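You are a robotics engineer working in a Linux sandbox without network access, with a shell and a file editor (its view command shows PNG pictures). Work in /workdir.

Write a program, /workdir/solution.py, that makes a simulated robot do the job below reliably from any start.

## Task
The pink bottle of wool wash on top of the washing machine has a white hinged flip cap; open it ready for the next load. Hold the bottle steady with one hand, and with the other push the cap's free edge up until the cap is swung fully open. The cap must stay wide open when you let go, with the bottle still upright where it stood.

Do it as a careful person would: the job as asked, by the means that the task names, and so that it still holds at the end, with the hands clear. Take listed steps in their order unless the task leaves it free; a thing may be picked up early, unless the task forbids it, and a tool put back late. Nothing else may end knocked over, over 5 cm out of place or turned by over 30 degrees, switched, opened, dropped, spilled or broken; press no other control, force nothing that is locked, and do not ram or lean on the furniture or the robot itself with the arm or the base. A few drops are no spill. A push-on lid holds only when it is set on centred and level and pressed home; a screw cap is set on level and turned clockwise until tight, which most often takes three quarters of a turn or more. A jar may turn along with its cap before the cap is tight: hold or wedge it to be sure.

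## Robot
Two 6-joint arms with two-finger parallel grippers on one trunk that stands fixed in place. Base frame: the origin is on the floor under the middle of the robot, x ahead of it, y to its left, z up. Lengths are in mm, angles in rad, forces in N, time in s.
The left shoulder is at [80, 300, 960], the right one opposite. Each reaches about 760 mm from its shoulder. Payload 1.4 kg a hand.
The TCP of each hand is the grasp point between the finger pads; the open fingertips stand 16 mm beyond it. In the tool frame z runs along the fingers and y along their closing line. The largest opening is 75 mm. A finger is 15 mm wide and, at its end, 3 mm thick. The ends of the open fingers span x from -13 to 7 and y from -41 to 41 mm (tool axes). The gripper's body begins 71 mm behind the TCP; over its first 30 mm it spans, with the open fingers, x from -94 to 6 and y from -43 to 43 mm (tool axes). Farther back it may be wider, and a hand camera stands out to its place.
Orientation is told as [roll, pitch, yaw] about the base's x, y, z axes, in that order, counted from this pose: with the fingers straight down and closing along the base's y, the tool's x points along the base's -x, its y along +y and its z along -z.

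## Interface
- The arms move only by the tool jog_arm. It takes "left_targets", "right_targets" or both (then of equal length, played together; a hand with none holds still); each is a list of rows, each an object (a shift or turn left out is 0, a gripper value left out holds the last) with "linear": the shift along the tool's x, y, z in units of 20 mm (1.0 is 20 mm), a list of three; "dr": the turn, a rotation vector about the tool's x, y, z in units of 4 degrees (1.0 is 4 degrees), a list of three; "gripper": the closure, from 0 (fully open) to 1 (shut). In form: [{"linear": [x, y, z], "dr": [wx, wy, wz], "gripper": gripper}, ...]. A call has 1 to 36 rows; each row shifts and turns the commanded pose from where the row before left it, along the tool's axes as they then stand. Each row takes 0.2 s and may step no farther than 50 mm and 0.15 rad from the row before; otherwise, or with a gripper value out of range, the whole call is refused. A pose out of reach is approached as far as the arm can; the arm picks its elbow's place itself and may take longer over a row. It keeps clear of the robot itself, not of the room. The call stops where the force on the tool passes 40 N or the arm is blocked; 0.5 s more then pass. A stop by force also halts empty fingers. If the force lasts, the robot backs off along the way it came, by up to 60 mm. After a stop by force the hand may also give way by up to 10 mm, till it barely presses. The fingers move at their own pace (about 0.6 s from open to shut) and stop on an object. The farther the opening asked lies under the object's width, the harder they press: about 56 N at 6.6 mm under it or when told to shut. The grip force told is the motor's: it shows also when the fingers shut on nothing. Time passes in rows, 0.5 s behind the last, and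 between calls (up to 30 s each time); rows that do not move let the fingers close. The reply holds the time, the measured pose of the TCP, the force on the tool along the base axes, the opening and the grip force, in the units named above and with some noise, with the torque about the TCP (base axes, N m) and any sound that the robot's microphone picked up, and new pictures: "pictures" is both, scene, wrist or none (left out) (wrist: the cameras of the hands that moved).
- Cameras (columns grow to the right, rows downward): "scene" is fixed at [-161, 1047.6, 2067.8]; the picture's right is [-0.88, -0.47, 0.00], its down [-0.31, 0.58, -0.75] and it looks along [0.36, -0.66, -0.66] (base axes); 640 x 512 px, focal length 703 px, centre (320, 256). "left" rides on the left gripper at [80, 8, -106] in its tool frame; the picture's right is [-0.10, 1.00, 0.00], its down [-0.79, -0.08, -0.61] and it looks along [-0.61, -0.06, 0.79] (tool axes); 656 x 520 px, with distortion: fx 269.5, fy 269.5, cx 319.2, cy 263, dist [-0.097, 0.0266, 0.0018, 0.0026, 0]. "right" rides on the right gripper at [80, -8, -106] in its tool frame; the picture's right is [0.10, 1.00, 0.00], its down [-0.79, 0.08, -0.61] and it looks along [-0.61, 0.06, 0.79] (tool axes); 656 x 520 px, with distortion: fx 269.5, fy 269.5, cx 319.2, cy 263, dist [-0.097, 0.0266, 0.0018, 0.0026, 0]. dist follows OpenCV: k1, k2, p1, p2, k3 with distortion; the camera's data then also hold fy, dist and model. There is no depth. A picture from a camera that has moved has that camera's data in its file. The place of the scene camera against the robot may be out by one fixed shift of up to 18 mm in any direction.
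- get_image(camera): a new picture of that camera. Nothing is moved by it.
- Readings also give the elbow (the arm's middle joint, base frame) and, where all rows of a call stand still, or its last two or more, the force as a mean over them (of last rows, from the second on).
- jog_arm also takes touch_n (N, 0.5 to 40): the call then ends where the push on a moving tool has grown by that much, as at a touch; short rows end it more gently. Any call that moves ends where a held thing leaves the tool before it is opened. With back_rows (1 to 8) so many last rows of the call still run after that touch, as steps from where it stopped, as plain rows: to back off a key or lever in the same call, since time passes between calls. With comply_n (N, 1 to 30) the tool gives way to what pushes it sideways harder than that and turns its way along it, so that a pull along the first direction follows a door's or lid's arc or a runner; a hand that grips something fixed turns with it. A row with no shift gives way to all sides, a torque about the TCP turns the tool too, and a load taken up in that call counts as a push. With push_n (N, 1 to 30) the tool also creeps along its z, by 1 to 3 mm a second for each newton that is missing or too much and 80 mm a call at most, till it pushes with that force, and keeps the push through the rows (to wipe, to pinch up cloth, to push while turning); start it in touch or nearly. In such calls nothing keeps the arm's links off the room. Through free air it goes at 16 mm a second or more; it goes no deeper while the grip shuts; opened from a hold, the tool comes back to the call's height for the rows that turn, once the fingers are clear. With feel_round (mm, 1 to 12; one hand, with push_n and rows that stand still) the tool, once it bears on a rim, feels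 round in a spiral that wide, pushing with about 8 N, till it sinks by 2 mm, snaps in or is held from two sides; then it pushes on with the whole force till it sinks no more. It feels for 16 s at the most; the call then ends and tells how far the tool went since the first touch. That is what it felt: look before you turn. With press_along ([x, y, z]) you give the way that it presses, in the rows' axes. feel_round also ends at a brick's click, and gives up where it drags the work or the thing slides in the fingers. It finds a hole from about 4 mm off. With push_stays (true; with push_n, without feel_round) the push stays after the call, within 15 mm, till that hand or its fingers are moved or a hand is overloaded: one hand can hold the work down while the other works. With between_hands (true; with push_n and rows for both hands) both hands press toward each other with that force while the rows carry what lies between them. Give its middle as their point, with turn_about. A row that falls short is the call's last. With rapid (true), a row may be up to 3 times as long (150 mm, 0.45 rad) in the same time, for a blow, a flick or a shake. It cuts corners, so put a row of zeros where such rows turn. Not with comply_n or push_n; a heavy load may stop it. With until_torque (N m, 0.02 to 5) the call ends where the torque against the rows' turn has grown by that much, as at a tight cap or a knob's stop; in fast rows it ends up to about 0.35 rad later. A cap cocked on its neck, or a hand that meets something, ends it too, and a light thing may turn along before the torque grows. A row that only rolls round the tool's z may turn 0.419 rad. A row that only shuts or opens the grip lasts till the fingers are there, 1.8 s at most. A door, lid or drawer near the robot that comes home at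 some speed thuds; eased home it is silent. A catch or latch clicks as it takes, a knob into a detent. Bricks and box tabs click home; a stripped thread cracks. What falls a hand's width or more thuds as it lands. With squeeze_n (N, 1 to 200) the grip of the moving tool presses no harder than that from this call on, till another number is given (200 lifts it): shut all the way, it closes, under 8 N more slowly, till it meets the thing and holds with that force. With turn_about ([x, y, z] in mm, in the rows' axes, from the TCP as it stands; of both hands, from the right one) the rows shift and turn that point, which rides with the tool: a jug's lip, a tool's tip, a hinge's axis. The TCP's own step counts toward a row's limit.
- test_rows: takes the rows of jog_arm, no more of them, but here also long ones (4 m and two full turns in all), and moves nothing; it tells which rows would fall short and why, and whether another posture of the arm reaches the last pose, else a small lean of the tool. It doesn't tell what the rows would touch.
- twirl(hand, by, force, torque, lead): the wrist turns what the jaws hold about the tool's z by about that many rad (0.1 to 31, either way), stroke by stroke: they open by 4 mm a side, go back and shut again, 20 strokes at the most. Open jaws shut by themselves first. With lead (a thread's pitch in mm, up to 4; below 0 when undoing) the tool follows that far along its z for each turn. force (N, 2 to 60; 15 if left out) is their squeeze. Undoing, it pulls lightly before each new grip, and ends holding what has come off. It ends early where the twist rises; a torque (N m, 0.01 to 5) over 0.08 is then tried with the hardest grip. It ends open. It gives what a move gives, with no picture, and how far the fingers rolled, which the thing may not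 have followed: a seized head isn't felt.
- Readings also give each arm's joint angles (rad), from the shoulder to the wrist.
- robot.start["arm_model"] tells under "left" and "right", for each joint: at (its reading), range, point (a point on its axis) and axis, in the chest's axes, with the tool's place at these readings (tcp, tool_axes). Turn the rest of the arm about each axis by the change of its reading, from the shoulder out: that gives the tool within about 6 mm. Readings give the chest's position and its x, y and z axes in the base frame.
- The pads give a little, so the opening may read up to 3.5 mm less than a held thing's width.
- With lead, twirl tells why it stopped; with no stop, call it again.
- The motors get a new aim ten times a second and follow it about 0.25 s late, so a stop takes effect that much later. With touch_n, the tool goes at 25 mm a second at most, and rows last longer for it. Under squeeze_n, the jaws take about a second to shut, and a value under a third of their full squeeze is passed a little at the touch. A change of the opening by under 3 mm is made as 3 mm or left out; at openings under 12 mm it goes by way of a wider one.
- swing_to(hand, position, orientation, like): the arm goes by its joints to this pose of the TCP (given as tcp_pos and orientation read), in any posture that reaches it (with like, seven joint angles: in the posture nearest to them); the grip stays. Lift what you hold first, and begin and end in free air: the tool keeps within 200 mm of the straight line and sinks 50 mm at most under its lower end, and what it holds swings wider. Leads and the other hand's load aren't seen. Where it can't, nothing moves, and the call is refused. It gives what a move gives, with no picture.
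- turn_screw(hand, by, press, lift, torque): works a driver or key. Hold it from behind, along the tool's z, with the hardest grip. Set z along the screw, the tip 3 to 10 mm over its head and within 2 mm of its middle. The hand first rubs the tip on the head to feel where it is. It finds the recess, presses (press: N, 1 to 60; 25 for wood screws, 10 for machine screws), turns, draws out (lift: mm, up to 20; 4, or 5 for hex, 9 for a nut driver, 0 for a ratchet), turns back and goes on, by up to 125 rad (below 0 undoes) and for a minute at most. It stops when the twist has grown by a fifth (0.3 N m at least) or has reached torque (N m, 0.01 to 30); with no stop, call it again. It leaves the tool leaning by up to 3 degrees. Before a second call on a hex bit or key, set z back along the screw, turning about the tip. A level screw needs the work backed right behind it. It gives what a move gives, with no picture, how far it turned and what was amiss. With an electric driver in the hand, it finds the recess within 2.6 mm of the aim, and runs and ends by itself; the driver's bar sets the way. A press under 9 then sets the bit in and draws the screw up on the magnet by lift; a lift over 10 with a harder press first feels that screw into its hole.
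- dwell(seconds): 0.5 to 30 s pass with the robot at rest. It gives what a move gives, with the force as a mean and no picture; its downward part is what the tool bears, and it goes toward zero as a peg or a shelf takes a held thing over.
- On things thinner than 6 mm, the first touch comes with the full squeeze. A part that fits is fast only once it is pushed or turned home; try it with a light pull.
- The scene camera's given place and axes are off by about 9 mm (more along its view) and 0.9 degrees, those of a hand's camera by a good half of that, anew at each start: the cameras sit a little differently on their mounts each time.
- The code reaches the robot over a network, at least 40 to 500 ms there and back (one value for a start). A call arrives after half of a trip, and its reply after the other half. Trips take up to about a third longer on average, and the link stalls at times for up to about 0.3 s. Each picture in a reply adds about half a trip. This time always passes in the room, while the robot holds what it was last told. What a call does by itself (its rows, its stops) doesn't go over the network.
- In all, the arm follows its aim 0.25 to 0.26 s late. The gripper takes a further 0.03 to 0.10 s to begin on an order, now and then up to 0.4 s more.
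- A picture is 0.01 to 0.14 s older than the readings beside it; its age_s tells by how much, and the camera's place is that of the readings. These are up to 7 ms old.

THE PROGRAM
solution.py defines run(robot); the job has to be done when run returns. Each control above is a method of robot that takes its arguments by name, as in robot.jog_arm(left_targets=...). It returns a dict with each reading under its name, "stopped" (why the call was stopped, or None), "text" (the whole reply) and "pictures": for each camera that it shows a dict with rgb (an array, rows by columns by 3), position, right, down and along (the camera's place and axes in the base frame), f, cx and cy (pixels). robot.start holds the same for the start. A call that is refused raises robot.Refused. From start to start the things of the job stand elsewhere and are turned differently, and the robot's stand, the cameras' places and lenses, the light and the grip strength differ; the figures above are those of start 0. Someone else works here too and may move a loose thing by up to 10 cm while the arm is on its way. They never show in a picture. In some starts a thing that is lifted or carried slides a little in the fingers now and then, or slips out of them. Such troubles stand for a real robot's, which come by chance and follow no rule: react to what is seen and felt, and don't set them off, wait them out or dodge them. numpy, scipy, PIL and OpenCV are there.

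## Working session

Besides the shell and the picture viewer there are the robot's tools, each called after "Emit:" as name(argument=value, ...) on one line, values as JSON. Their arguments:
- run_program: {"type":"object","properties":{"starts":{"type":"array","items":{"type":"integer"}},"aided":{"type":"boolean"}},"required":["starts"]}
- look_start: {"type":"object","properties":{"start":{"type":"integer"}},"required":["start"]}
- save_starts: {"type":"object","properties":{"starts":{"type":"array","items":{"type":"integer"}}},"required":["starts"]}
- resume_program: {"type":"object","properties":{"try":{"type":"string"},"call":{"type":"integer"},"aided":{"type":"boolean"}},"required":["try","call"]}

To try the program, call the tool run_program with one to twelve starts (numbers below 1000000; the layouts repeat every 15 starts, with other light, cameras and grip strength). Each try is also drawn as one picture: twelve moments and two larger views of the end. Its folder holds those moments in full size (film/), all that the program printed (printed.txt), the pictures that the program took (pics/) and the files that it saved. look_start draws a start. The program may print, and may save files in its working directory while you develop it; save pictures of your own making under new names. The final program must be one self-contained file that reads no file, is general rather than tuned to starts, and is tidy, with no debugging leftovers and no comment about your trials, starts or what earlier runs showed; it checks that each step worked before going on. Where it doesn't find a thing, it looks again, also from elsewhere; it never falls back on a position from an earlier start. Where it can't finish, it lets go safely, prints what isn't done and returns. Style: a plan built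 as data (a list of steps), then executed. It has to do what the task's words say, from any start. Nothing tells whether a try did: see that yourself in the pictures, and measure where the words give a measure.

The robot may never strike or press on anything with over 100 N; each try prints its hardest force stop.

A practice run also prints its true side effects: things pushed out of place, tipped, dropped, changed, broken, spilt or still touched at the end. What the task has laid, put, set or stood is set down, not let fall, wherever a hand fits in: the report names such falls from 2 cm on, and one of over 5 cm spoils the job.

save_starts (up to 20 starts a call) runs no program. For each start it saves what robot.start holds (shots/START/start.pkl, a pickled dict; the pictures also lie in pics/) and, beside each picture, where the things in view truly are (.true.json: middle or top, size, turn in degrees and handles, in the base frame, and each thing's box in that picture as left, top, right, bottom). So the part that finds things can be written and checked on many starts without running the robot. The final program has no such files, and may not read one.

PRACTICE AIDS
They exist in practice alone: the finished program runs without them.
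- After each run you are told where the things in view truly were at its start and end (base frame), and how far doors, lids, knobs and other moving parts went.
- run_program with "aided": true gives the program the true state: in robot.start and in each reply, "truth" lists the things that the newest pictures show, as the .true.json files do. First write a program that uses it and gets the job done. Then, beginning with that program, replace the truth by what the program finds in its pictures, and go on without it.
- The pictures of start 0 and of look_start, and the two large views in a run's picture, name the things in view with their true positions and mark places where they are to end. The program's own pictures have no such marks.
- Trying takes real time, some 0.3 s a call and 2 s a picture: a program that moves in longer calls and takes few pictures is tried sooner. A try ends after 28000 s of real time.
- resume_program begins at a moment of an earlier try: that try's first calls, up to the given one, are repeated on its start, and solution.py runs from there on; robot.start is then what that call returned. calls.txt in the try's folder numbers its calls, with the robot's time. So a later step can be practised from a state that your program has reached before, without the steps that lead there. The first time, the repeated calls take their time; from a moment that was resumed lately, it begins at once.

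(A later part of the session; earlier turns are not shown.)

View /workdir/dev/v.png

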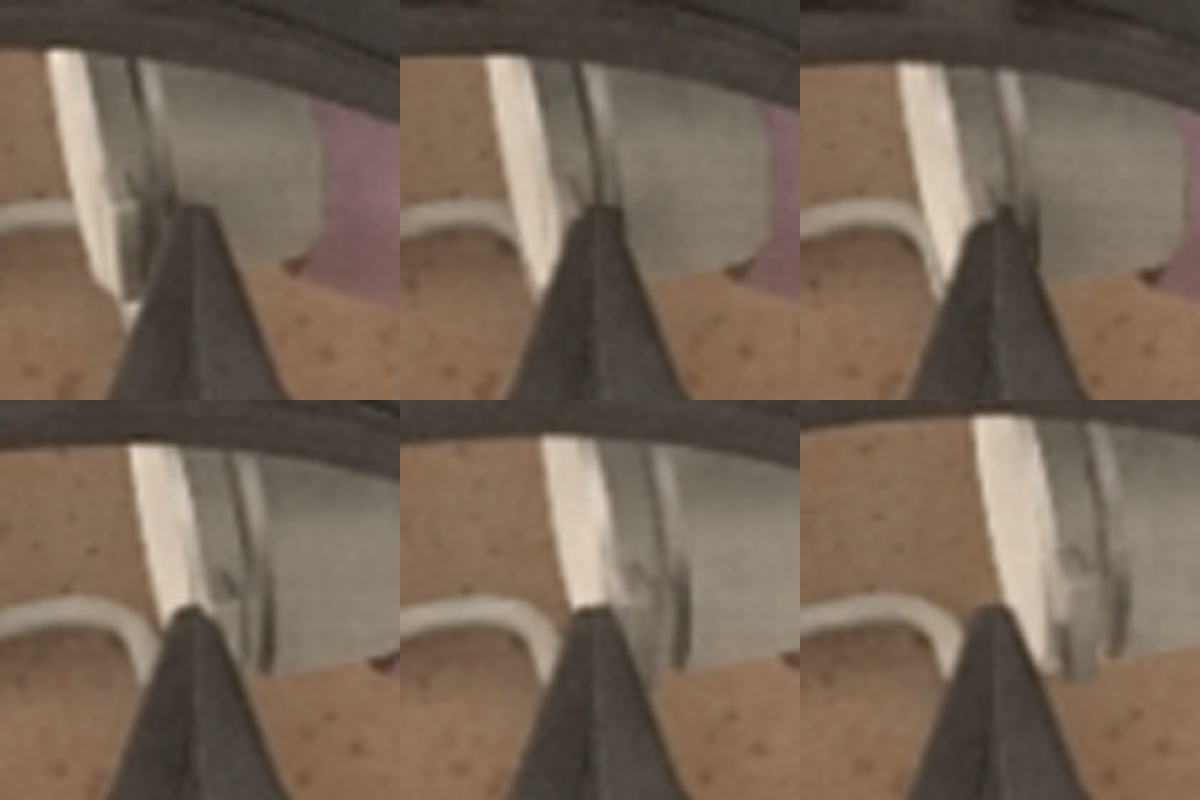

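```bash
cd /workdir && ls . dev runs && cat dev/lib0.py dev/plan0.py
```

```text
.:
dev
pics
runs
shots
solution.py
start0

dev:
D.pkl
S.pkl
crops.png
e1.py
e2.py
e3.py
e4.py
hand0.py
lib0.py
m0.png
m1.png
montage.py
plan0.py
showlog.py
t_fit.py
t_gap.py
t_o.py
t_pink.py
t_plan.py
t_shape.py
t_stiff.py
t_tip.py
t_tip2.py
v.png
vis0.py
zoom.py

runs:
002_start7
003_start7
004_start11
004_start12
005_start7
006_start7
007_start7
008_start9
import numpy as np, cv2, pickle, time
from scipy.spatial.transform import Rotation as Rot

DOWN = np.diag([-1.0, 1.0, -1.0])
UP = np.array([0., 0., 1.])
def rv(v): return Rot.from_rotvec(v).as_matrix()
def lg(R): return Rot.from_matrix(R).as_rotvec()
def level(a): return np.array([np.cos(a), np.sin(a), 0.])
def attitude(heading, pitch, roll=0.0):
    h, p, r = np.radians([heading, pitch, roll])
    z = level(h) * np.cos(p) - UP * np.sin(p)
    x = -level(h) * np.sin(p) - UP * np.cos(p)
    return np.column_stack([x, np.cross(z, x), z]) @ rv([0, 0, r])

class Chain:
    def __init__(s, m, chest):
        s.at = np.array(m['at']); s.lo, s.hi = np.array(m['range']).T
        s.point = np.array(m['point']) + chest; s.axis = np.array(m['axis'])
        s.tcp = np.array(m['tcp']) + chest; s.R = np.array(m['tool_axes']).T
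    def fk(s, q):
        R = np.eye(3); t = np.zeros(3); P = []; A = []
        for p, a, d in zip(s.point, s.axis, q - s.at):
            P.append(R @ p + t); A.append(R @ a)
            Q = cv2.Rodrigues(a * d)[0]
            t = t + R @ (p - Q @ p); R = R @ Q
        return R @ s.tcp + t, R @ s.R, np.array(P), np.array(A)
    def ik(s, p, R, q=None):
        q = (s.at if q is None else q).copy()
        for _ in range(60):
            p0, R0, P, A = s.fk(q)
            e = np.r_[(p - p0) / 300, cv2.Rodrigues(R @ R0.T)[0].ravel()]
            if np.linalg.norm(e) < 1e-3: return q
            J = np.vstack([np.cross(A, p0 - P).T / 300, A.T])
            d = np.linalg.solve(J.T @ J + 1e-3 * np.eye(7), J.T @ e)
            q = np.clip(q + d * min(1, 0.5 / np.abs(d).max()), s.lo, s.hi)
        return None

LOG = []
class Arm:
    def __init__(s, robot, side):
        s.robot = robot; s.side = side; s.r = robot.start
        s.cp, s.cR = s.pose()
    def pose(s):
        return np.array(s.r[s.side + '_tcp_pos']), Rot.from_euler('xyz', s.r[s.side + '_orientation']).as_matrix() @ DOWN
    def rows(s, poses, step=30., turn=0.12):
        rows = []; p, R = s.cp, s.cR
        for p1, R1 in poses:
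            w = lg(R.T @ R1); n = int(max(1, np.ceil(np.linalg.norm(p1 - p) / step), np.ceil(np.linalg.norm(w) / turn)))
            d = (p1 - p) / n
            for i in range(n):
                rows.append({'linear': (R.T @ d / 20).tolist(), 'dr': (np.degrees(w / n) / 4).tolist()})
                R = R @ rv(w / n)
            p = p1
        s.cp, s.cR = np.array(p, float), R
        return rows
    def send(s, rows, tag='', **k):
        for i in range(0, len(rows), 36):
            s.r = s.robot.jog_arm(**{s.side + '_targets': rows[i:i + 36]}, **k)
        s.show(tag)
        return s.r
    def show(s, tag):
        p, R = s.pose()
        print(f"{s.r['clock']:.1f} {s.side} {tag} cmd", s.cp.round(1), 'err', (p - s.cp).round(1), 'rot', np.degrees(lg(R @ s.cR.T)).round(1), 'F', s.r[s.side + '_ft_force'], 'op', s.r[s.side + '_opening'], s.r[s.side + '_gripper_force'], s.r['stopped'] or '')
    def go(s, p, R=None, step=30., grip=None, tag='', **k):
        rows = s.rows([(np.array(p, float), s.cR if R is None else R)], step)
        if grip is not None: rows[0]['gripper'] = grip
        return s.send(rows, tag, **k)
def snap(robot, cam, tag):
    r = robot.get_image(camera=cam)
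    LOG.append((tag, cam, r))
    pickle.dump(LOG, open('log.pkl', 'wb'))
    return r
def truth(r, name):
    return [o for o in r['truth'] if o['name'] == name][0]
TOP = 850.
TIP = np.array([3.5, 0, 15])
def beads(a, b, r, n):
    return np.c_[np.linspace(a, b, n), np.linspace(*np.broadcast_to(r, 2), n)]
def hand_balls(opening):
    h = opening / 2; B = [beads([-44, 0, -166], [-44, 0, -100], 36, 3), beads([0, 0, -115], [70, 0, -115], 12, 4), beads([88, 0, -116], [88, 0, -116], 28, 1)]
    for x in (-80, -44, -8): B.append(beads([x, -38, -82], [x, 38, -82], 18, 4))
    for s in (-1, 1):
        for x in (-74, -44, -14):
            B.append(beads([0, s * (h + 2), 10], [x, s * (h + 17), -60], (5, 17), 5))
    return np.vstack(B)
def balls(ch, q, opening):
    p, R, P, A = ch.fk(q); H = hand_balls(opening)
    w = p + R @ [-44, 0, -166]
    m = A[5] * np.sign(A[5] @ (P[5] - w))
    return np.vstack([np.c_[H[:, :3] @ R.T + p, H[:, 3]], beads(P[3], P[4], (70, 42), 6), beads(P[4], w, 40, 3), beads(w, w + 70 * m, 38, 3)])
def gap(a, b):
    return (np.linalg.norm(a[:, None, :3] - b[None, :, :3], axis=2) - a[:, None, 3] - b[None, :, 3]).min()
def lane(b, x0=385, y0=260):
    return (np.hypot(np.maximum(x0 - b[:, 0], 0), np.maximum(y0 - b[:, 1], 0)) + np.minimum(0, np.maximum(x0 - b[:, 0], y0 - b[:, 1])) - b[:, 3]).min()
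def hold_pose(az, back=0., pitch=22., z=92.):
    R = attitude(az + 180, pitch)
    return np.array([0, 0, z]) + level(np.radians(az)) * back + UP * back * 0.2, R
def open_pose(beta, s, tip, pitch=12.):
    R = attitude(-s * beta + 180, pitch, -90 * s)
    return np.array(tip, float) - R @ TIP, R
def place(B, pose): return B[0] + B[1] @ pose[0], B[1] @ pose[1]
def solve(ch, B, poses):
    qs = []; q = None
    for pose in poses:
        q = ch.ik(*place(B, pose), q if q is not None else np.array([0.4, 0.2, 0, 2.2, -0.3, 1.57, 0]))
        if q is None: return None
        qs.append(q)
    return qs
def margin(ch, qs):
    m = np.minimum(np.array(qs) - ch.lo, ch.hi - np.array(qs)); return np.degrees(np.delete(m, 2, 1).min())
def choose(chains, xy, tab, top=1):
    B = (np.r_[xy, TOP], rv(UP * np.radians(tab)))
    H = []; O = []
    for side, ch in chains.items():
        for az in range(60, 301, 10):
            if np.cos(np.radians(az + tab)) > 0.5: continue
            qs = solve(ch, B, [hold_pose(az), hold_pose(az, 70)])
            if qs is None: continue
            b = balls(ch, qs[0], 55); ln = min(lane(balls(ch, q, 75)) for q in qs); m = margin(ch, qs)
            off = abs((az % 180) - 90)
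            c = min(off, 45) / 20 + max(0, 15 - m) ** 2 / 25 + max(0, 25 - ln) / 10
            H.append((c, side, az, b, round(ln), round(m)))
        for s in (-1, 1):
            for beta in range(-10, 91, 10):
                qs = solve(ch, B, [open_pose(beta, s, t) for t in ([15, 0, 148], [50, 0, 150], [15, 0, 190], [-30, 0, 175])])
                if qs is None: continue
                b = np.vstack([balls(ch, q, 0) for q in qs]); ln = lane(b); m = margin(ch, qs)
                c = ((beta - 35) / 35) ** 2 + max(0, 15 - m) ** 2 / 25 + max(0, 25 - ln) / 10
                O.append((c, side, (beta, s), b, round(ln), round(m)))
    out = []
    for h in H:
        for o in O:
            if h[1] == o[1]: continue
            g = gap(h[3], o[3])
            out.append((round(h[0] + o[0] + max(0, 25 - g) ** 2 / 50, 2), h[1], h[2], 'lane', h[4], 'm', h[5], o[2], 'lane', o[4], 'm', o[5], 'gap', round(g)))
    return sorted(out)[:top]
```

```bash
cd /workdir && cat dev/vis0.py dev/hand0.py
```

```text
from scipy.optimize import least_squares
TOP=850.
SH = dict(z=[0, 3, 10, 30, 60, 90, 110, 126, 140], sx=[.86, .93, .96, .99, 1, 1, .97, .94, .62], sy=[.86, .93, .96, .99, 1, 1, .97, .94, .62], rc=15., zc=140., zt=159.5, rl=15., la=0.95, l0=22., l1=106., lo=0.3, tab=[20.5, 5., 157., 159.5], ex=2.0)
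PINK, LABEL, CAP = 1, 2, 3
AROUND = np.linspace(0, 2 * np.pi, 72, endpoint=False)
def ring(a, b, z, t=AROUND, ex=2.0):
    k = (np.abs(np.cos(t)) ** ex + np.abs(np.sin(t)) ** ex) ** (-1 / ex)
    return np.column_stack(np.broadcast_arrays(a * np.cos(t) * k, b * np.sin(t) * k, z))
class View:
    def __init__(s, pic):
        s.rgb = pic['rgb'].astype(np.float32); s.c = np.array(pic['position'], float)
        s.R = Rot.from_matrix(np.array([pic['right'], pic['down'], pic['along']])).as_matrix()
        s.K = np.array([[pic['f'], 0, pic['cx']], [0, pic.get('fy', pic['f']), pic['cy']], [0, 0, 1]])
        s.d = np.array(pic.get('dist', np.zeros(5)), float)
        s.soft = cv2.GaussianBlur(s.rgb, (0, 0), 0.8)
        l = np.log(s.soft + 8); p = l[..., 0] + l[..., 2] - 2 * l[..., 1]; w = l[..., 0] - l[..., 2]
        s.lum = s.soft.mean(2); bright = s.lum > np.percentile(s.lum, 60)
        s.white = np.median(s.lum[bright])
        s.warm = w - np.percentile(w[bright], 30)
        s.pink = (np.clip((p - np.median(p[bright])) / 0.28, 0, 1) * (s.warm > -0.15) * (s.warm < 0.4) * (s.lum > 0.25 * s.white)).astype(np.float32)
        s.dark = ((s.lum < 0.42 * s.white) & (s.warm < 0.15) & (s.pink < 0.5)).astype(np.float32)
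    def flat(s, X):
        c = (X - s.c) @ s.R.T
        return c[:, :2] / np.maximum(c[:, 2:], 1)
    def project(s, X):
        x, y = s.flat(X).T; k1, k2, p1, p2, k3 = s.d; r = x * x + y * y; k = 1 + r * (k1 + r * (k2 + r * k3))
        return np.c_[x * k + 2 * p1 * x * y + p2 * (r + 2 * x * x), y * k + p1 * (r + 2 * y * y) + 2 * p2 * x * y] * np.diag(s.K)[:2] + s.K[:2, 2]
    def ray(s, uv):
        return np.r_[cv2.undistortPoints(np.array([[uv]], float), s.K, s.d).ravel(), 1] @ s.R
def world(B, X): return X @ B[1].T + B[0]
def outline(v, B, X):
    return X[cv2.convexHull(v.flat(world(B, X)).astype(np.float32) * 1000, returnPoints=False).ravel()]
def parts(v, B, S):
    eye = B[1].T @ (v.c - B[0])
    body = np.vstack([ring(23 * a, 31 * b, z, ex=S['ex']) for z, a, b in zip(S['z'], S['sx'], S['sy'])])
    out = [(PINK, 'body', outline(v, B, body))]
    t = np.linspace(-S['la'], S['la'], 41)
    t = t[eye[0] * np.cos(t) / 23 + eye[1] * np.sin(t) / 31 > 0.97]
    if len(t) > 1:
        z = np.linspace(S['l0'], S['l1'], 8)[1:-1]
        tt = np.r_[t, z * 0 + t[-1], t[::-1], z * 0 + t[0]]; zz = np.r_[t * 0 + S['l0'], z, t * 0 + S['l1'], z[::-1]]
        out.append((LABEL, 'label', ring(23 * np.interp(zz, S['z'], S['sx']) + S['lo'], 31 * np.interp(zz, S['z'], S['sy']) + S['lo'], zz, tt, S['ex'])))
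    T = S['tab']
    cap = [(CAP, 'cap', outline(v, B, np.vstack([ring(S['rc'], S['rc'], S['zc']), ring(S['rl'], S['rl'], S['zt'])]))),
           (CAP, 'tab', outline(v, B, np.array([[x, y, z] for x in (13, T[0]) for y in (-T[1], T[1]) for z in T[2:]], float)))]
    return out + cap if eye[2] > S['zc'] else cap + out
def paint(v, B, P):
    m = np.zeros(v.lum.shape, np.uint8)
    for c, _, X in P:
        cv2.fillPoly(m, [np.round(v.project(world(B, X)).clip(-3000, 3000) * 8).astype(np.int32)], c, shift=3)
    return m
def peek(im, uv, how=cv2.INTER_LINEAR):
    uv = uv.astype(np.float32)
    return cv2.remap(im, uv[..., 0], uv[..., 1], how, borderMode=cv2.BORDER_REPLICATE)
def samples(v, B, S):
    P = parts(v, B, S); m = paint(v, B, P); out = []; under = [0]
    for c, name, X in P:
        X = np.vstack([X, X[:1]]); uv = v.project(world(B, X))
        d = np.diff(uv, axis=0); L = np.hypot(*d.T) + 1e-9; s = np.r_[0, np.cumsum(L)]
        t = np.arange(0.5, s[-1], 2.0 if c == CAP else 3.0); i = np.searchsorted(s, t) - 1
        Y = X[i] + (X[i + 1] - X[i]) * ((t - s[i]) / L[i])[:, None]
        n = (d[:, ::-1] * [1, -1] / L[:, None])[i] * np.sign(cv2.contourArea(uv.astype(np.float32), True))
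        p = v.project(world(B, Y))
        a, b = peek(m, p[:, None] + n[:, None] * np.array([-1.8, 2.2])[:, None], cv2.INTER_NEAREST).T
        k = (a == c) & (b != c) & np.isin(b, under) & (p > 3).all(1) & (p < np.array(m.shape[::-1]) - 4).all(1)
        out.append((Y[k], p[k], n[k], ((a == PINK) * 1 - (b == PINK))[k], np.array([name] * k.sum(), 'U8')))
        under.append(c)
    return [np.concatenate(o) for o in zip(*out)]
def edges(v, p, n, step, w):
    t = np.arange(-w - 2, w + 2.01, 0.5); uv = p[:, None] + n[:, None] * t[:, None]
    I, P, D = peek(v.soft, uv), peek(v.pink, uv), peek(v.dark, uv)
    g = np.linalg.norm(I[:, 6:-2] - I[:, 2:-6], axis=2)
    drop = P[:, :-8] - P[:, 8:]
    gate = np.where(step[:, None] != 0, np.clip((drop * step[:, None] - 0.25) / 0.3, 0, 1), np.maximum(P[:, :-8], P[:, 8:]) < 0.5) * (np.maximum(D[:, :-8], D[:, 8:]) < 0.5)
    sc = g * gate * np.exp(-0.5 * (t[4:-4] / w) ** 2)
    peak = np.zeros_like(g, bool); peak[:, 1:-1] = (g[:, 1:-1] >= g[:, :-2]) & (g[:, 1:-1] > g[:, 2:])
    j = (sc * peak).argmax(1).clip(1, g.shape[1] - 2); r = np.arange(len(p))
    a, b, c = g[r, j - 1], g[r, j], g[r, j + 1]
    return t[4:-4][j] + 0.25 * (a - c) / np.minimum(a - 2 * b + c, -1e-6), (sc * peak)[r, j] > np.where(step != 0, 6, 14)
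def moved(B, x):
    R = rv(x[3:]) @ B[1]; m = np.array([0, 0, 100.])
    return B[0] + x[:3] + B[1] @ m - R @ m, R
def refine(v, B0, S, ws=(14, 10, 6, 4, 3, 2.5), sig=(30, 30, 20, .08, .08, .1)):
    x = np.zeros(6)
    for w in ws:
        X, p, n, st, nm = samples(v, moved(B0, x), S)
        d, ok = edges(v, p, n, st, w)
        if w > 5: ok &= st != 0
        X, q, n, nm = X[ok], (p + n * d[:, None])[ok], n[ok], nm[ok]
        f = lambda x: np.r_[((v.project(world(moved(B0, x), X)) - q) * n).sum(1), x / sig]
        r = least_squares(f, x, loss='cauchy', f_scale=w / 4, x_scale=sig, max_nfev=15); x = r.x
    return moved(B0, x), x, q, nm, r.fun[:-6]
def blob(v, B):
    m = cv2.morphologyEx((v.pink > 0.55).astype(np.uint8), cv2.MORPH_OPEN, np.ones((3, 3)))
    n, l, st, ce = cv2.connectedComponentsWithStats(m)
    c = v.project(world(B, np.array([[0, 0, 70.]])))[0]; s = v.K[0, 0] / np.linalg.norm(B[0] + [0, 0, 70] - v.c)
    k = [i for i in range(1, n) if st[i, 4] > 60 * s * s and np.linalg.norm(ce[i] - c) < 110 * s]
    return np.isin(l, k)
def coarse(v, B, S):
    m = blob(v, B); M = cv2.moments(cv2.convexHull(np.argwhere(m)[:, ::-1].astype(np.float32)))
    for _ in range(3):
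        N = cv2.moments(cv2.convexHull(np.argwhere(paint(v, B, parts(v, B, S)) == PINK)[:, ::-1].astype(np.float32)))
        z = (B[0] + [0, 0, 70] - v.c) @ v.R[2]
        B = (B[0] + z * (v.ray([M['m10'] / M['m00'], M['m01'] / M['m00']]) - v.ray([N['m10'] / N['m00'], N['m01'] / N['m00']])), B[1])
    return B
def draw(v, B, S, q=None, size=400, capzoom=False):
    P = parts(v, B, S); uv = [v.project(world(B, X)) for _, _, X in P]
    a = np.vstack([u for u, p in zip(uv, P) if not capzoom or p[0] == CAP]); c = (a.min(0) + a.max(0)) / 2; k = size / (np.ptp(a, axis=0).max() * (1.6 if capzoom else 1.1))
    im = cv2.warpAffine(v.rgb[..., ::-1], np.array([[k, 0, size / 2 - k * c[0]], [0, k, size / 2 - k * c[1]]]), (size, size), flags=cv2.INTER_CUBIC).clip(0, 255).astype(np.uint8).copy()
    for u in uv: cv2.polylines(im, [np.round(((u - c) * k + size / 2) * 8).astype(np.int32)], True, (0, 255, 0), 1, cv2.LINE_AA, 3)
    if q is not None:
        for p in (q - c) * k + size / 2: cv2.circle(im, tuple(np.round(p).astype(int)), 1, (255, 0, 0), -1)
    return im
def sheet(ims, n=4):
    ims = list(ims)
    while len(ims) % n: ims.append(ims[0] * 0)
    cv2.imwrite('dev/v.png', np.vstack([np.hstack(ims[i:i + n]) for i in range(0, len(ims), n)]))
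SH = dict(z=[-0.6, 30, 60, 90, 124.3, 139], sx=[.875, .96, .992, .97, .96, .672], sy=[.875, .96, .992, .97, .96, .672], rc=16., zc=139., zt=159.6, rl=16., la=1.04, l0=23.7, l1=104.2, lo=0.85, tab=[20.5, 6., 157.3, 159.5], ex=2.0)
CORNER = np.array([6., 0, 16.])
def tip(bright, uv, out):
    grid = np.stack(np.meshgrid(np.arange(-26, 27.), np.arange(-26, 27.)), -1).reshape(-1, 1, 2) + np.round(uv)
    dy = np.arange(4, 22, 2.)
    mean = lambda x, y: peek(bright, grid + np.c_[x * out, y]).mean(1)
    inside = np.maximum(mean(0.3 * dy - 1, dy), mean(np.zeros(2), np.array([3., 4])))
    sides = [mean(5.5 + 0.8 * dy, dy), mean(-6.5 - 0.25 * dy, dy), mean(np.array([-2., 0, 2]), np.full(3, -3.))]
    score = np.min(sides, 0) - inside
    p = grid[(score + 0.3 * (np.mean(sides, 0) - inside)).argmax(), 0]
    def edge(p, d, lo, hi):
        t = np.arange(lo, hi, 0.1); f = lambda t: ndimage.map_coordinates(bright, (p + t[:, None] * d).T[::-1], order=3)
        return t[(f(t + 0.7) - f(t - 0.7)).argmax()]
    for _ in range(2):
        p = p - [0, edge(p, np.array([0, -1]), -3, 3)]
        p = p + [(edge(p + [0, 2.5], np.array([1, 0]), 0, 7) - edge(p + [0, 2.5], np.array([-1, 0]), 0, 7)) / 2, 0]
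    return p, score.max()
from scipy import ndimage
CALLS = []
def save():
    pickle.dump(CALLS, open('calls.pkl', 'wb')); pickle.dump(LOG, open('log.pkl', 'wb'))
class Hand:
    r = None
    def __init__(s, robot, side):
        s.robot = robot; s.side = side; Hand.r = robot.start; s.shift = np.zeros(3); s.views = []
        if 'arm_model' in robot.start: s.ch = Chain(robot.start['arm_model'][side], np.array(robot.start['chest position']))
    def get(s, k): return np.array(Hand.r[f'{s.side}_{k}'])
    def pose(s): return s.get('tcp_pos'), Rot.from_euler('xyz', s.get('orientation')).as_matrix() @ DOWN
    def rows(s, poses, step=30., turn=0.12):
        rows = []; p, R = s.pose()
        for p1, R1 in poses:
            w = lg(R.T @ R1); n = int(max(1, np.ceil(np.linalg.norm(p1 - p) / step), np.ceil(np.linalg.norm(w) / turn)))
            d = (p1 - p) / n
            for i in range(n):
                rows.append({'linear': (R.T @ d / 20).tolist(), 'dr': (np.degrees(w / n) / 4).tolist()})
                R = R @ rv(w / n)
            p = p1
        return rows
    def send(s, rows, tag='', **k):
        for i in range(0, len(rows), 36):
            Hand.r = s.robot.jog_arm(**{s.side + '_targets': rows[i:i + 36]}, **k)
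            CALLS.append((s.side, tag, rows[i:i + 36], k, Hand.r))
            if Hand.r['stopped']: print('STOP', s.side, tag, Hand.r['stopped'])
    def go(s, pose, step=30., **k): s.send(s.rows([pose], step), **k)
    def err(s, pose):
        p, R = s.pose(); return pose[0] - p, np.degrees(lg(pose[1] @ R.T))
    def settle(s, pose, step=30., tol=0.8, n=6):
        for i in range(n):
            s.go(pose, step); e, w = s.err(pose)
            if np.linalg.norm(e) < tol and np.linalg.norm(w) < 1.5: break
        print(' settle', s.side, i + 1, e.round(1), w.round(1))
    def travel(s, pose):
        q0 = s.get('joint angles'); q1 = s.ch.ik(*pose, np.array([0.4, 0.2, 0, 2.2, -0.3, 1.57, 0]))
        s.send(s.rows([s.ch.fk(q)[:2] for q in np.linspace(q0, q1, int(np.abs(q1 - q0).max() / 0.07) + 2)[1:]], 45, 0.14))
    def view(s, tag=''):
        r = s.robot.get_image(camera=s.side); r['reading'] = Hand.r; r['shift'] = s.shift; LOG.append((tag, s.side, r))
        v = View(r['pictures'][s.side]); v.c = v.c + s.pose()[1] @ s.shift; v.r = r
        if s.get('opening') > 74: s.views.append(v)
        return v
    def calibrate(s):
        v = s.view('cal'); p, R = s.pose(); br = np.max([w.lum / w.white for w in s.views], 0)
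        uv = [tip(br, u, o)[0] for u, o in zip(v.project((CORNER + [[0, -39, 0], [0, 39, 0]]) @ R.T + p), (-1, 1))]
        r = np.array([v.ray(u) for u in uv]) @ R; t = np.linalg.lstsq(np.c_[-r[0], r[1]], [0, 80.2, 0], rcond=None)
        s.shift = s.shift + CORNER - (R.T @ (v.c - p) + t[0] @ r / 2); print('shift', s.side, s.shift.round(1), np.sqrt(t[1]).round(1))
    def sight(s, B, tag='', far=False):
        v = s.view(tag)
        N, x, q, nm, res = refine(v, coarse(v, B, SH) if far else B, SH)
        v.r['B'] = N; p, R = s.pose()
        print(f"{Hand.r['clock']:.1f}", s.side, tag, 'tip', (N[1].T @ (p + R @ CORNER - N[0])).round(1), 'dB', x[:3].round(1), np.degrees(x[3:]).round(1), len(q), np.median(abs(res)).round(2), state(v.r))
        return N
def state(r):
    try:
        b = truth(r, 'wool wash bottle'); return b['centre'], b['yaw'], b['tilt'], 'CAP', truth(r, 'wool wash flip cap')['now']
    except Exception: return '?'
```

```bash
cd /workdir && cat dev/e3.py dev/e4.py dev/showlog.py dev/zoom.py; cat shots/9/pics/*scene*.true.json | head -60
```

```text
KJ = np.array([80, 80, 1e9, 80, 20, 10, 10.])
def give(h, F, at):
    p0, R0, P, A = h.ch.fk(h.get('joint angles'))
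    dq = (np.cross(A, at - P) / 1000) @ F / KJ
    p, R = h.pose()
    return p + dq @ np.cross(A, p0 - P), rv(dq @ A) @ R
def run(robot):
    try: job(robot)
    finally: save()
def job(robot):
    L, R = Hand(robot, 'left'), Hand(robot, 'right')
    t = truth(robot.start, 'wool wash bottle'); B = (np.r_[t['centre'][:2], TOP], rv(UP * np.radians(t['yaw'] - 90)))
    H, O, az, beta, s = R, L, 160, 30, -1
    hp = lambda back: hold_pose(az, back, 14, 106)
    for h, g in ((L, 1), (R, -1)):
        h.go((np.array([290, g * 250, 1000.]), DOWN))
        h.travel((np.array([330, g * 170, 1060.]), attitude(-g * 20, 75)))
        h.calibrate()
    p, Rr = place(B, hp(70)); H.travel((p + UP * 25, Rr))
    BH = H.sight(B, 'pre', True)
    H.settle(place(BH, hp(55)), tol=1.5); BH = H.sight(BH, 'pre2')
    H.settle(place(BH, hp(0)), 12); BH = H.sight(BH, 'at')
    H.settle(place(BH, hp(0)), 12)
    H.send([{'gripper': 1.0}, {}, {}], squeeze_n=30)
    print('grip', H.get('opening'), H.get('gripper_force'), H.get('ft_force'))
    BH = H.sight(BH, 'held')
    for i in range(2):
        H.go(give(H, -UP * 3, BH[0]), tag='press'); print('press', H.pose()[0], H.get('ft_force'), H.get('wrist_torque'))
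    BH = H.sight(BH, 'pressed')
    O.send([{'gripper': 1.0}])
    O.travel(place(B, open_pose(beta, s, [60, 0, 155]))); BO = O.sight(B, 'pre', True)
    O.settle(place(BO, open_pose(beta, s, [36, 0, 148])), 12); BO = O.sight(BO, 'near')
    for x in (32, 28, 25, 22): O.go(place(BO, open_pose(beta, s, [x, 0, 148])))
    BO = O.sight(BO, 'near')
    for x in (19, 17, 15, 13, 11, 10):
        O.go(place(BO, open_pose(beta, s, [x, 0, 148])), tag='in'); BO = O.sight(BO, 'in')
    H.sight(BH, 'touch')
    for i in range(10):
        p, Rr = O.pose(); O.send(O.rows([give(O, 1.3 * (UP - 0.3 * BO[1][:, 0]), p + Rr @ TIP)]) + [{}] * 3, tag='up'); print(O.get('mean force'), H.get('mean force'), [l for l in Hand.r['text'].split('\n') if 'sound' in l or 'click' in l]); BO = O.sight(BO, 'up')
        if state(LOG[-1][2])[-1] != '?' and state(LOG[-1][2])[-1] > 25: break
    H.sight(BH, 'end')
def run(robot):
    try: job(robot)
    finally: save()
def job(robot):
    np.set_printoptions(suppress=True)
    L, R = Hand(robot, 'left'), Hand(robot, 'right')
    t = truth(robot.start, 'wool wash bottle'); B = (np.r_[t['centre'][:2], TOP], rv(UP * np.radians(t['yaw'] - 90)))
    H, O, az, beta, s = R, L, 90, 30, 1
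    for h, g in ((L, 1), (R, -1)):
        h.go((np.array([290, g * 250, 1000.]), DOWN))
        h.travel((np.array([330, g * 170, 1060.]), attitude(-g * 20, 75)))
        h.calibrate()
    p, Rr = place(B, hold_pose(az, 55, 25, 175)); H.travel((p + B[1][:, 0] * 15, Rr))
    BH = H.sight(B, 'pre', True)
    O.send([{'gripper': 1.0}])
    O.travel(place(B, open_pose(beta, s, [60, 0, 155]))); BO = O.sight(B, 'pre', True)
    def to(t):
        p, Rr = O.pose(); O.go((world(BO, np.array(t, float)) - Rr @ TIP, Rr))
    O.settle(place(BO, open_pose(beta, s, [40, 0, 148])), 12); BO = O.sight(BO, 'near')
    for x in (36, 32): to([x, 0, 148])
    for t in ([29, 0, 148], [26, 0, 148], [24, 0, 148], [22, 0, 148], [20, 0, 148], [18, 0, 148], [16, 0, 148], [14, 0, 150], [14, 0, 153], [14, 0, 156], [14, 0, 159]):
        to(t); O.sight(BO, 'in'); H.view('side')
import pickle,sys,numpy as np,cv2
log=pickle.load(open(sys.argv[1]+'/log.pkl','rb'))
idx=[int(a) for a in sys.argv[2:]] or range(len(log))
ims=[]
for i in idx:
    tag,cam,r=log[i][:3]
    im=np.zeros((520,656,3),np.uint8); a=r['pictures'][cam]['rgb'][:,:,::-1]; im[:a.shape[0],:a.shape[1]]=a
    cv2.putText(im,f'{i} {cam} {tag}',(5,20),0,0.6,(0,255,255),2); ims.append(im)
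n=3 if len(ims)>4 else 2
while len(ims)%n: ims.append(ims[0]*0)
cv2.imwrite('dev/v.png',np.vstack([np.hstack(ims[i:i+n]) for i in range(0,len(ims),n)]))
import pickle,sys,numpy as np,cv2
log=pickle.load(open(sys.argv[1]+'/log.pkl','rb'))
ims=[]
for a in sys.argv[2:]:
    i,x,y,h=map(int,a.split(','))
    tag,cam,r=log[i][:3]
    a=cv2.copyMakeBorder(r['pictures'][cam]['rgb'][:,:,::-1].copy(),200,200,200,200,0)
    c=cv2.resize(a[200+y-h:200+y+h,200+x-h:200+x+h],(400,400),interpolation=cv2.INTER_CUBIC)
    c=(255*(c/255.)**0.75).astype(np.uint8)
    cv2.putText(c,f'{i} {cam} {tag}',(5,20),0,0.6,(0,255,255),1); ims.append(c)
n=3
while len(ims)%n: ims.append(ims[0]*0)
cv2.imwrite('dev/v.png',np.vstack([np.hstack(ims[i:i+n]) for i in range(0,len(ims),n)]))
{"time_s": 0.0, "things": [{"name": "wool wash bottle", "centre": [585.0, -73.0, 927.0], "size": [62.0, 46.0, 154.0], "yaw": -116.0, "tilt": 0, "foot_top_z": [850.0, 1004.0], "box": [250, 195, 282, 262]}, {"name": "wool wash flip cap", "centre": [585.0, -73.0, 1007.0], "handles": [[569.0, -65.0, 1008.0]], "moves": "turns", "axis": [0.44, 0.9, 0.0], "pivot": [599.0, -80.0, 1005.0], "now": -0.0, "shut_open": [0.0, 130.0], "box": [255, 187, 272, 199]}, {"name": "detergent tablet", "centre": [480.0, -320.0, 858.0], "size": [36.0, 26.0, 16.0], "yaw": 80.0, "tilt": 0, "foot_top_z": [850.0, 866.0], "box": [360, 207, 373, 217]}, {"name": "washing machine start button", "centre": [394.0, -345.0, 760.0], "handles": [[392.0, -345.0, 760.0]], "moves": "slides", "axis": [1.0, 0.0, 0.0], "now": -0.0, "shut_open": [0.0, 2.0]}, {"name": "washing machine power button", "centre": [394.0, -240.0, 760.0], "handles": [[392.0, -240.0, 760.0]], "moves": "slides", "axis": [1.0, 0.0, 0.0], "now": -0.0, "shut_open": [0.0, 2.0]}, {"name": "tumble dryer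 start button", "centre": [374.0, 295.0, 760.0], "handles": [[372.0, 295.0, 760.0]], "moves": "slides", "axis": [1.0, 0.0, 0.0], "now": -0.0, "shut_open": [0.0, 2.0]}, {"name": "detergent tablet", "centre": [560.0, -310.0, 858.0], "size": [36.0, 26.0, 16.0], "yaw": 105.0, "tilt": 0, "foot_top_z": [850.0, 866.0], "box": [330, 193, 345, 208]}, {"name": "tumble dryer power button", "centre": [374.0, 400.0, 760.0], "handles": [[372.0, 400.0, 760.0]], "moves": "slides", "axis": [1.0, 0.0, 0.0], "now": -0.0, "shut_open": [0.0, 2.0]}, {"name": "washing machine program dial", "centre": [386.0, -85.0, 776.0], "handles": [[384.0, -85.0, 776.0]], "moves": "turns", "axis": [1.0, 0.0, 0.0], "pivot": [396.0, -85.0, 776.0], "now": 0.0, "shut_open": [0.0, 315.0]}, {"name": "laundry token", "centre": [670.0, -320.0, 852.0], "size": [28.0, 28.0, 4.0], "yaw": 120.0, "tilt": 0, "foot_top_z": [850.0, 854.0], "box": [296, 183, 307, 190]}, {"name": "tumble dryer program dial", "centre": [366.0, 555.0, 776.0], "handles": [[364.0, 555.0, 776.0]], "moves": "turns", "axis": [1.0, 0.0, 0.0], "pivot": [376.0, 555.0, 776.0], "now": 0.0, "shut_open": [0.0, 315.0]}, {"name": "washing machine soap drawer", "centre": [477.0, 96.0, 770.0], "handles": [[372.0, 100.0, 751.0]], "moves": "slides", "axis": [-1.0, 0.0, 0.0], "now": 0.0, "shut_open": [0.0, 200.0], "box": [269, 367, 327, 408]}, {"name": "token tin lid", "centre": [798.0, -300.0, 888.0], "handles": [[747.0, -295.0, 888.0]], "moves": "turns", "axis": [0.09, 1.0, 0.0], "pivot": [840.0, -303.0, 885.0], "now": -0.0, "shut_open": [0.0, 100.0], "box": [227, 149, 280, 178]}, {"name": "token tin", "centre": [800.0, -300.0, 867.0], "size": [110.0, 80.0, 35.0], "yaw": -95.0, "tilt": 0, "foot_top_z": [850.0, 885.0], "box": [228, 160, 279, 189]}, {"name": "laundry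 basket", "centre": [630.0, 550.0, 985.0], "size": [580.0, 390.0, 270.0], "yaw": -90.0, "tilt": 0, "foot_top_z": [850.0, 1120.0], "handles": [[630.0, 831.0, 1105.0], [630.0, 270.0, 1105.0]], "box": [0, 202, 155, 512]}]}
```

```bash
cd /workdir && cat runs/008_start9/printed.txt | cut -c1-220; ls runs/008_start9; python dev/showlog.py runs/008_start9 2 4 20 25
```

```text
shift left [ 1.7 -5.1  1.8] [0.]
shift right [3.9 1.8 8. ] [0.8]
11.9 right pre tip [ 14.6  43.3 173.1] dB [2.6 3.1 1.6] [ 3.2  0.4 -2.2] 218 0.28 ([585.0, -73.0, 927.0], -116.0, 0, 'CAP', -0.0)
19.9 left pre tip [ 73.7   7.2 162.4] dB [ 8.5 -2.3 -4. ] [-0.8  2.7  0.2] 257 0.31 ([585.0, -73.0, 927.0], -116.0, 0, 'CAP', -0.0)
 settle left 4 [-0.6 -0.1  0.3] [ 0.  -0.1  0. ]
24.4 left near tip [ 42.6   0.8 146.6] dB [ 0.2 -0.7  1.6] [-0.1 -0.1  0.2] 281 0.35 ([585.0, -73.0, 927.0], -116.0, 0, 'CAP', -0.0)
27.5 left in tip [ 31.5   0.5 149.1] dB [-1.  -1.5  0.4] [-0.1 -0.1 -0.7] 301 0.3 ([585.0, -73.0, 927.0], -116.0, 0, 'CAP', -0.0)
29.2 left in tip [ 28.1  -0.  147.5] dB [-1.2 -1.7  0.7] [ 0.  -0.  -0.1] 305 0.33 ([585.0, -73.0, 927.0], -116.0, 0, 'CAP', -0.0)
30.8 left in tip [ 27.3   0.3 147.3] dB [-0.9 -1.5  0.7] [-0.2 -0.1 -1. ] 312 0.32 ([585.0, -73.0, 927.0], -116.0, 0, 'CAP', -0.0)
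32.6 left in tip [ 24.4  -0.9 147.5] dB [-1.5 -2.6  0.9] [-0.  -0.  -0.1] 312 0.36 ([585.0, -73.0, 927.0], -116.0, 0, 'CAP', -0.0)
34.3 left in tip [ 23.5  -0.5 147.9] dB [-0.9 -2.9  1. ] [ 0.2  0.4 -0.9] 313 0.36 ([586.0, -73.0, 927.0], -116.0, 1, 'CAP', -0.0)
35.9 left in tip [ 23.5  -1.3 147.3] dB [ 0.4 -3.9  1.3] [ 0.7  1.2 -0.2] 327 0.37 ([587.0, -74.0, 927.0], -116.0, 1, 'CAP', -0.0)
37.6 left in tip [ 23.3  -1.2 146.9] dB [ 1.2 -3.7  1.5] [ 0.8  1.4 -1.1] 346 0.36 ([587.0, -74.0, 928.0], -116.0, 2, 'CAP', -0.0)
39.2 left in tip [ 23.1  -2.  146.5] dB [ 2.3 -5.   1.6] [1.4 2.2 0.1] 352 0.38 ([588.0, -75.0, 928.0], -116.0, 3, 'CAP', -0.0)
40.9 left in tip [ 23.2  -3.2 146.7] dB [ 2.2 -5.7  1.8] [ 1.4  2.3 -0.1] 350 0.39 ([588.0, -75.0, 928.0], -116.0, 3, 'CAP', -0.0)
42.6 left in tip [ 22.9  -2.7 147.7] dB [ 2.8 -5.3  2.2] [1.6 2.3 0.3] 349 0.35 ([588.0, -75.0, 928.0], -116.0, 3, 'CAP', -0.0)
44.2 left in tip [ 23.   -2.9 147.3] dB [ 2.7 -5.2  2.6] [1.7 2.2 0.3] 330 0.36 ([588.0, -75.0, 928.0], -116.0, 3, 'CAP', -0.0)
calls.pkl
calls.txt
film
film.png
log.pkl
pics
printed.txt
solution.py
```

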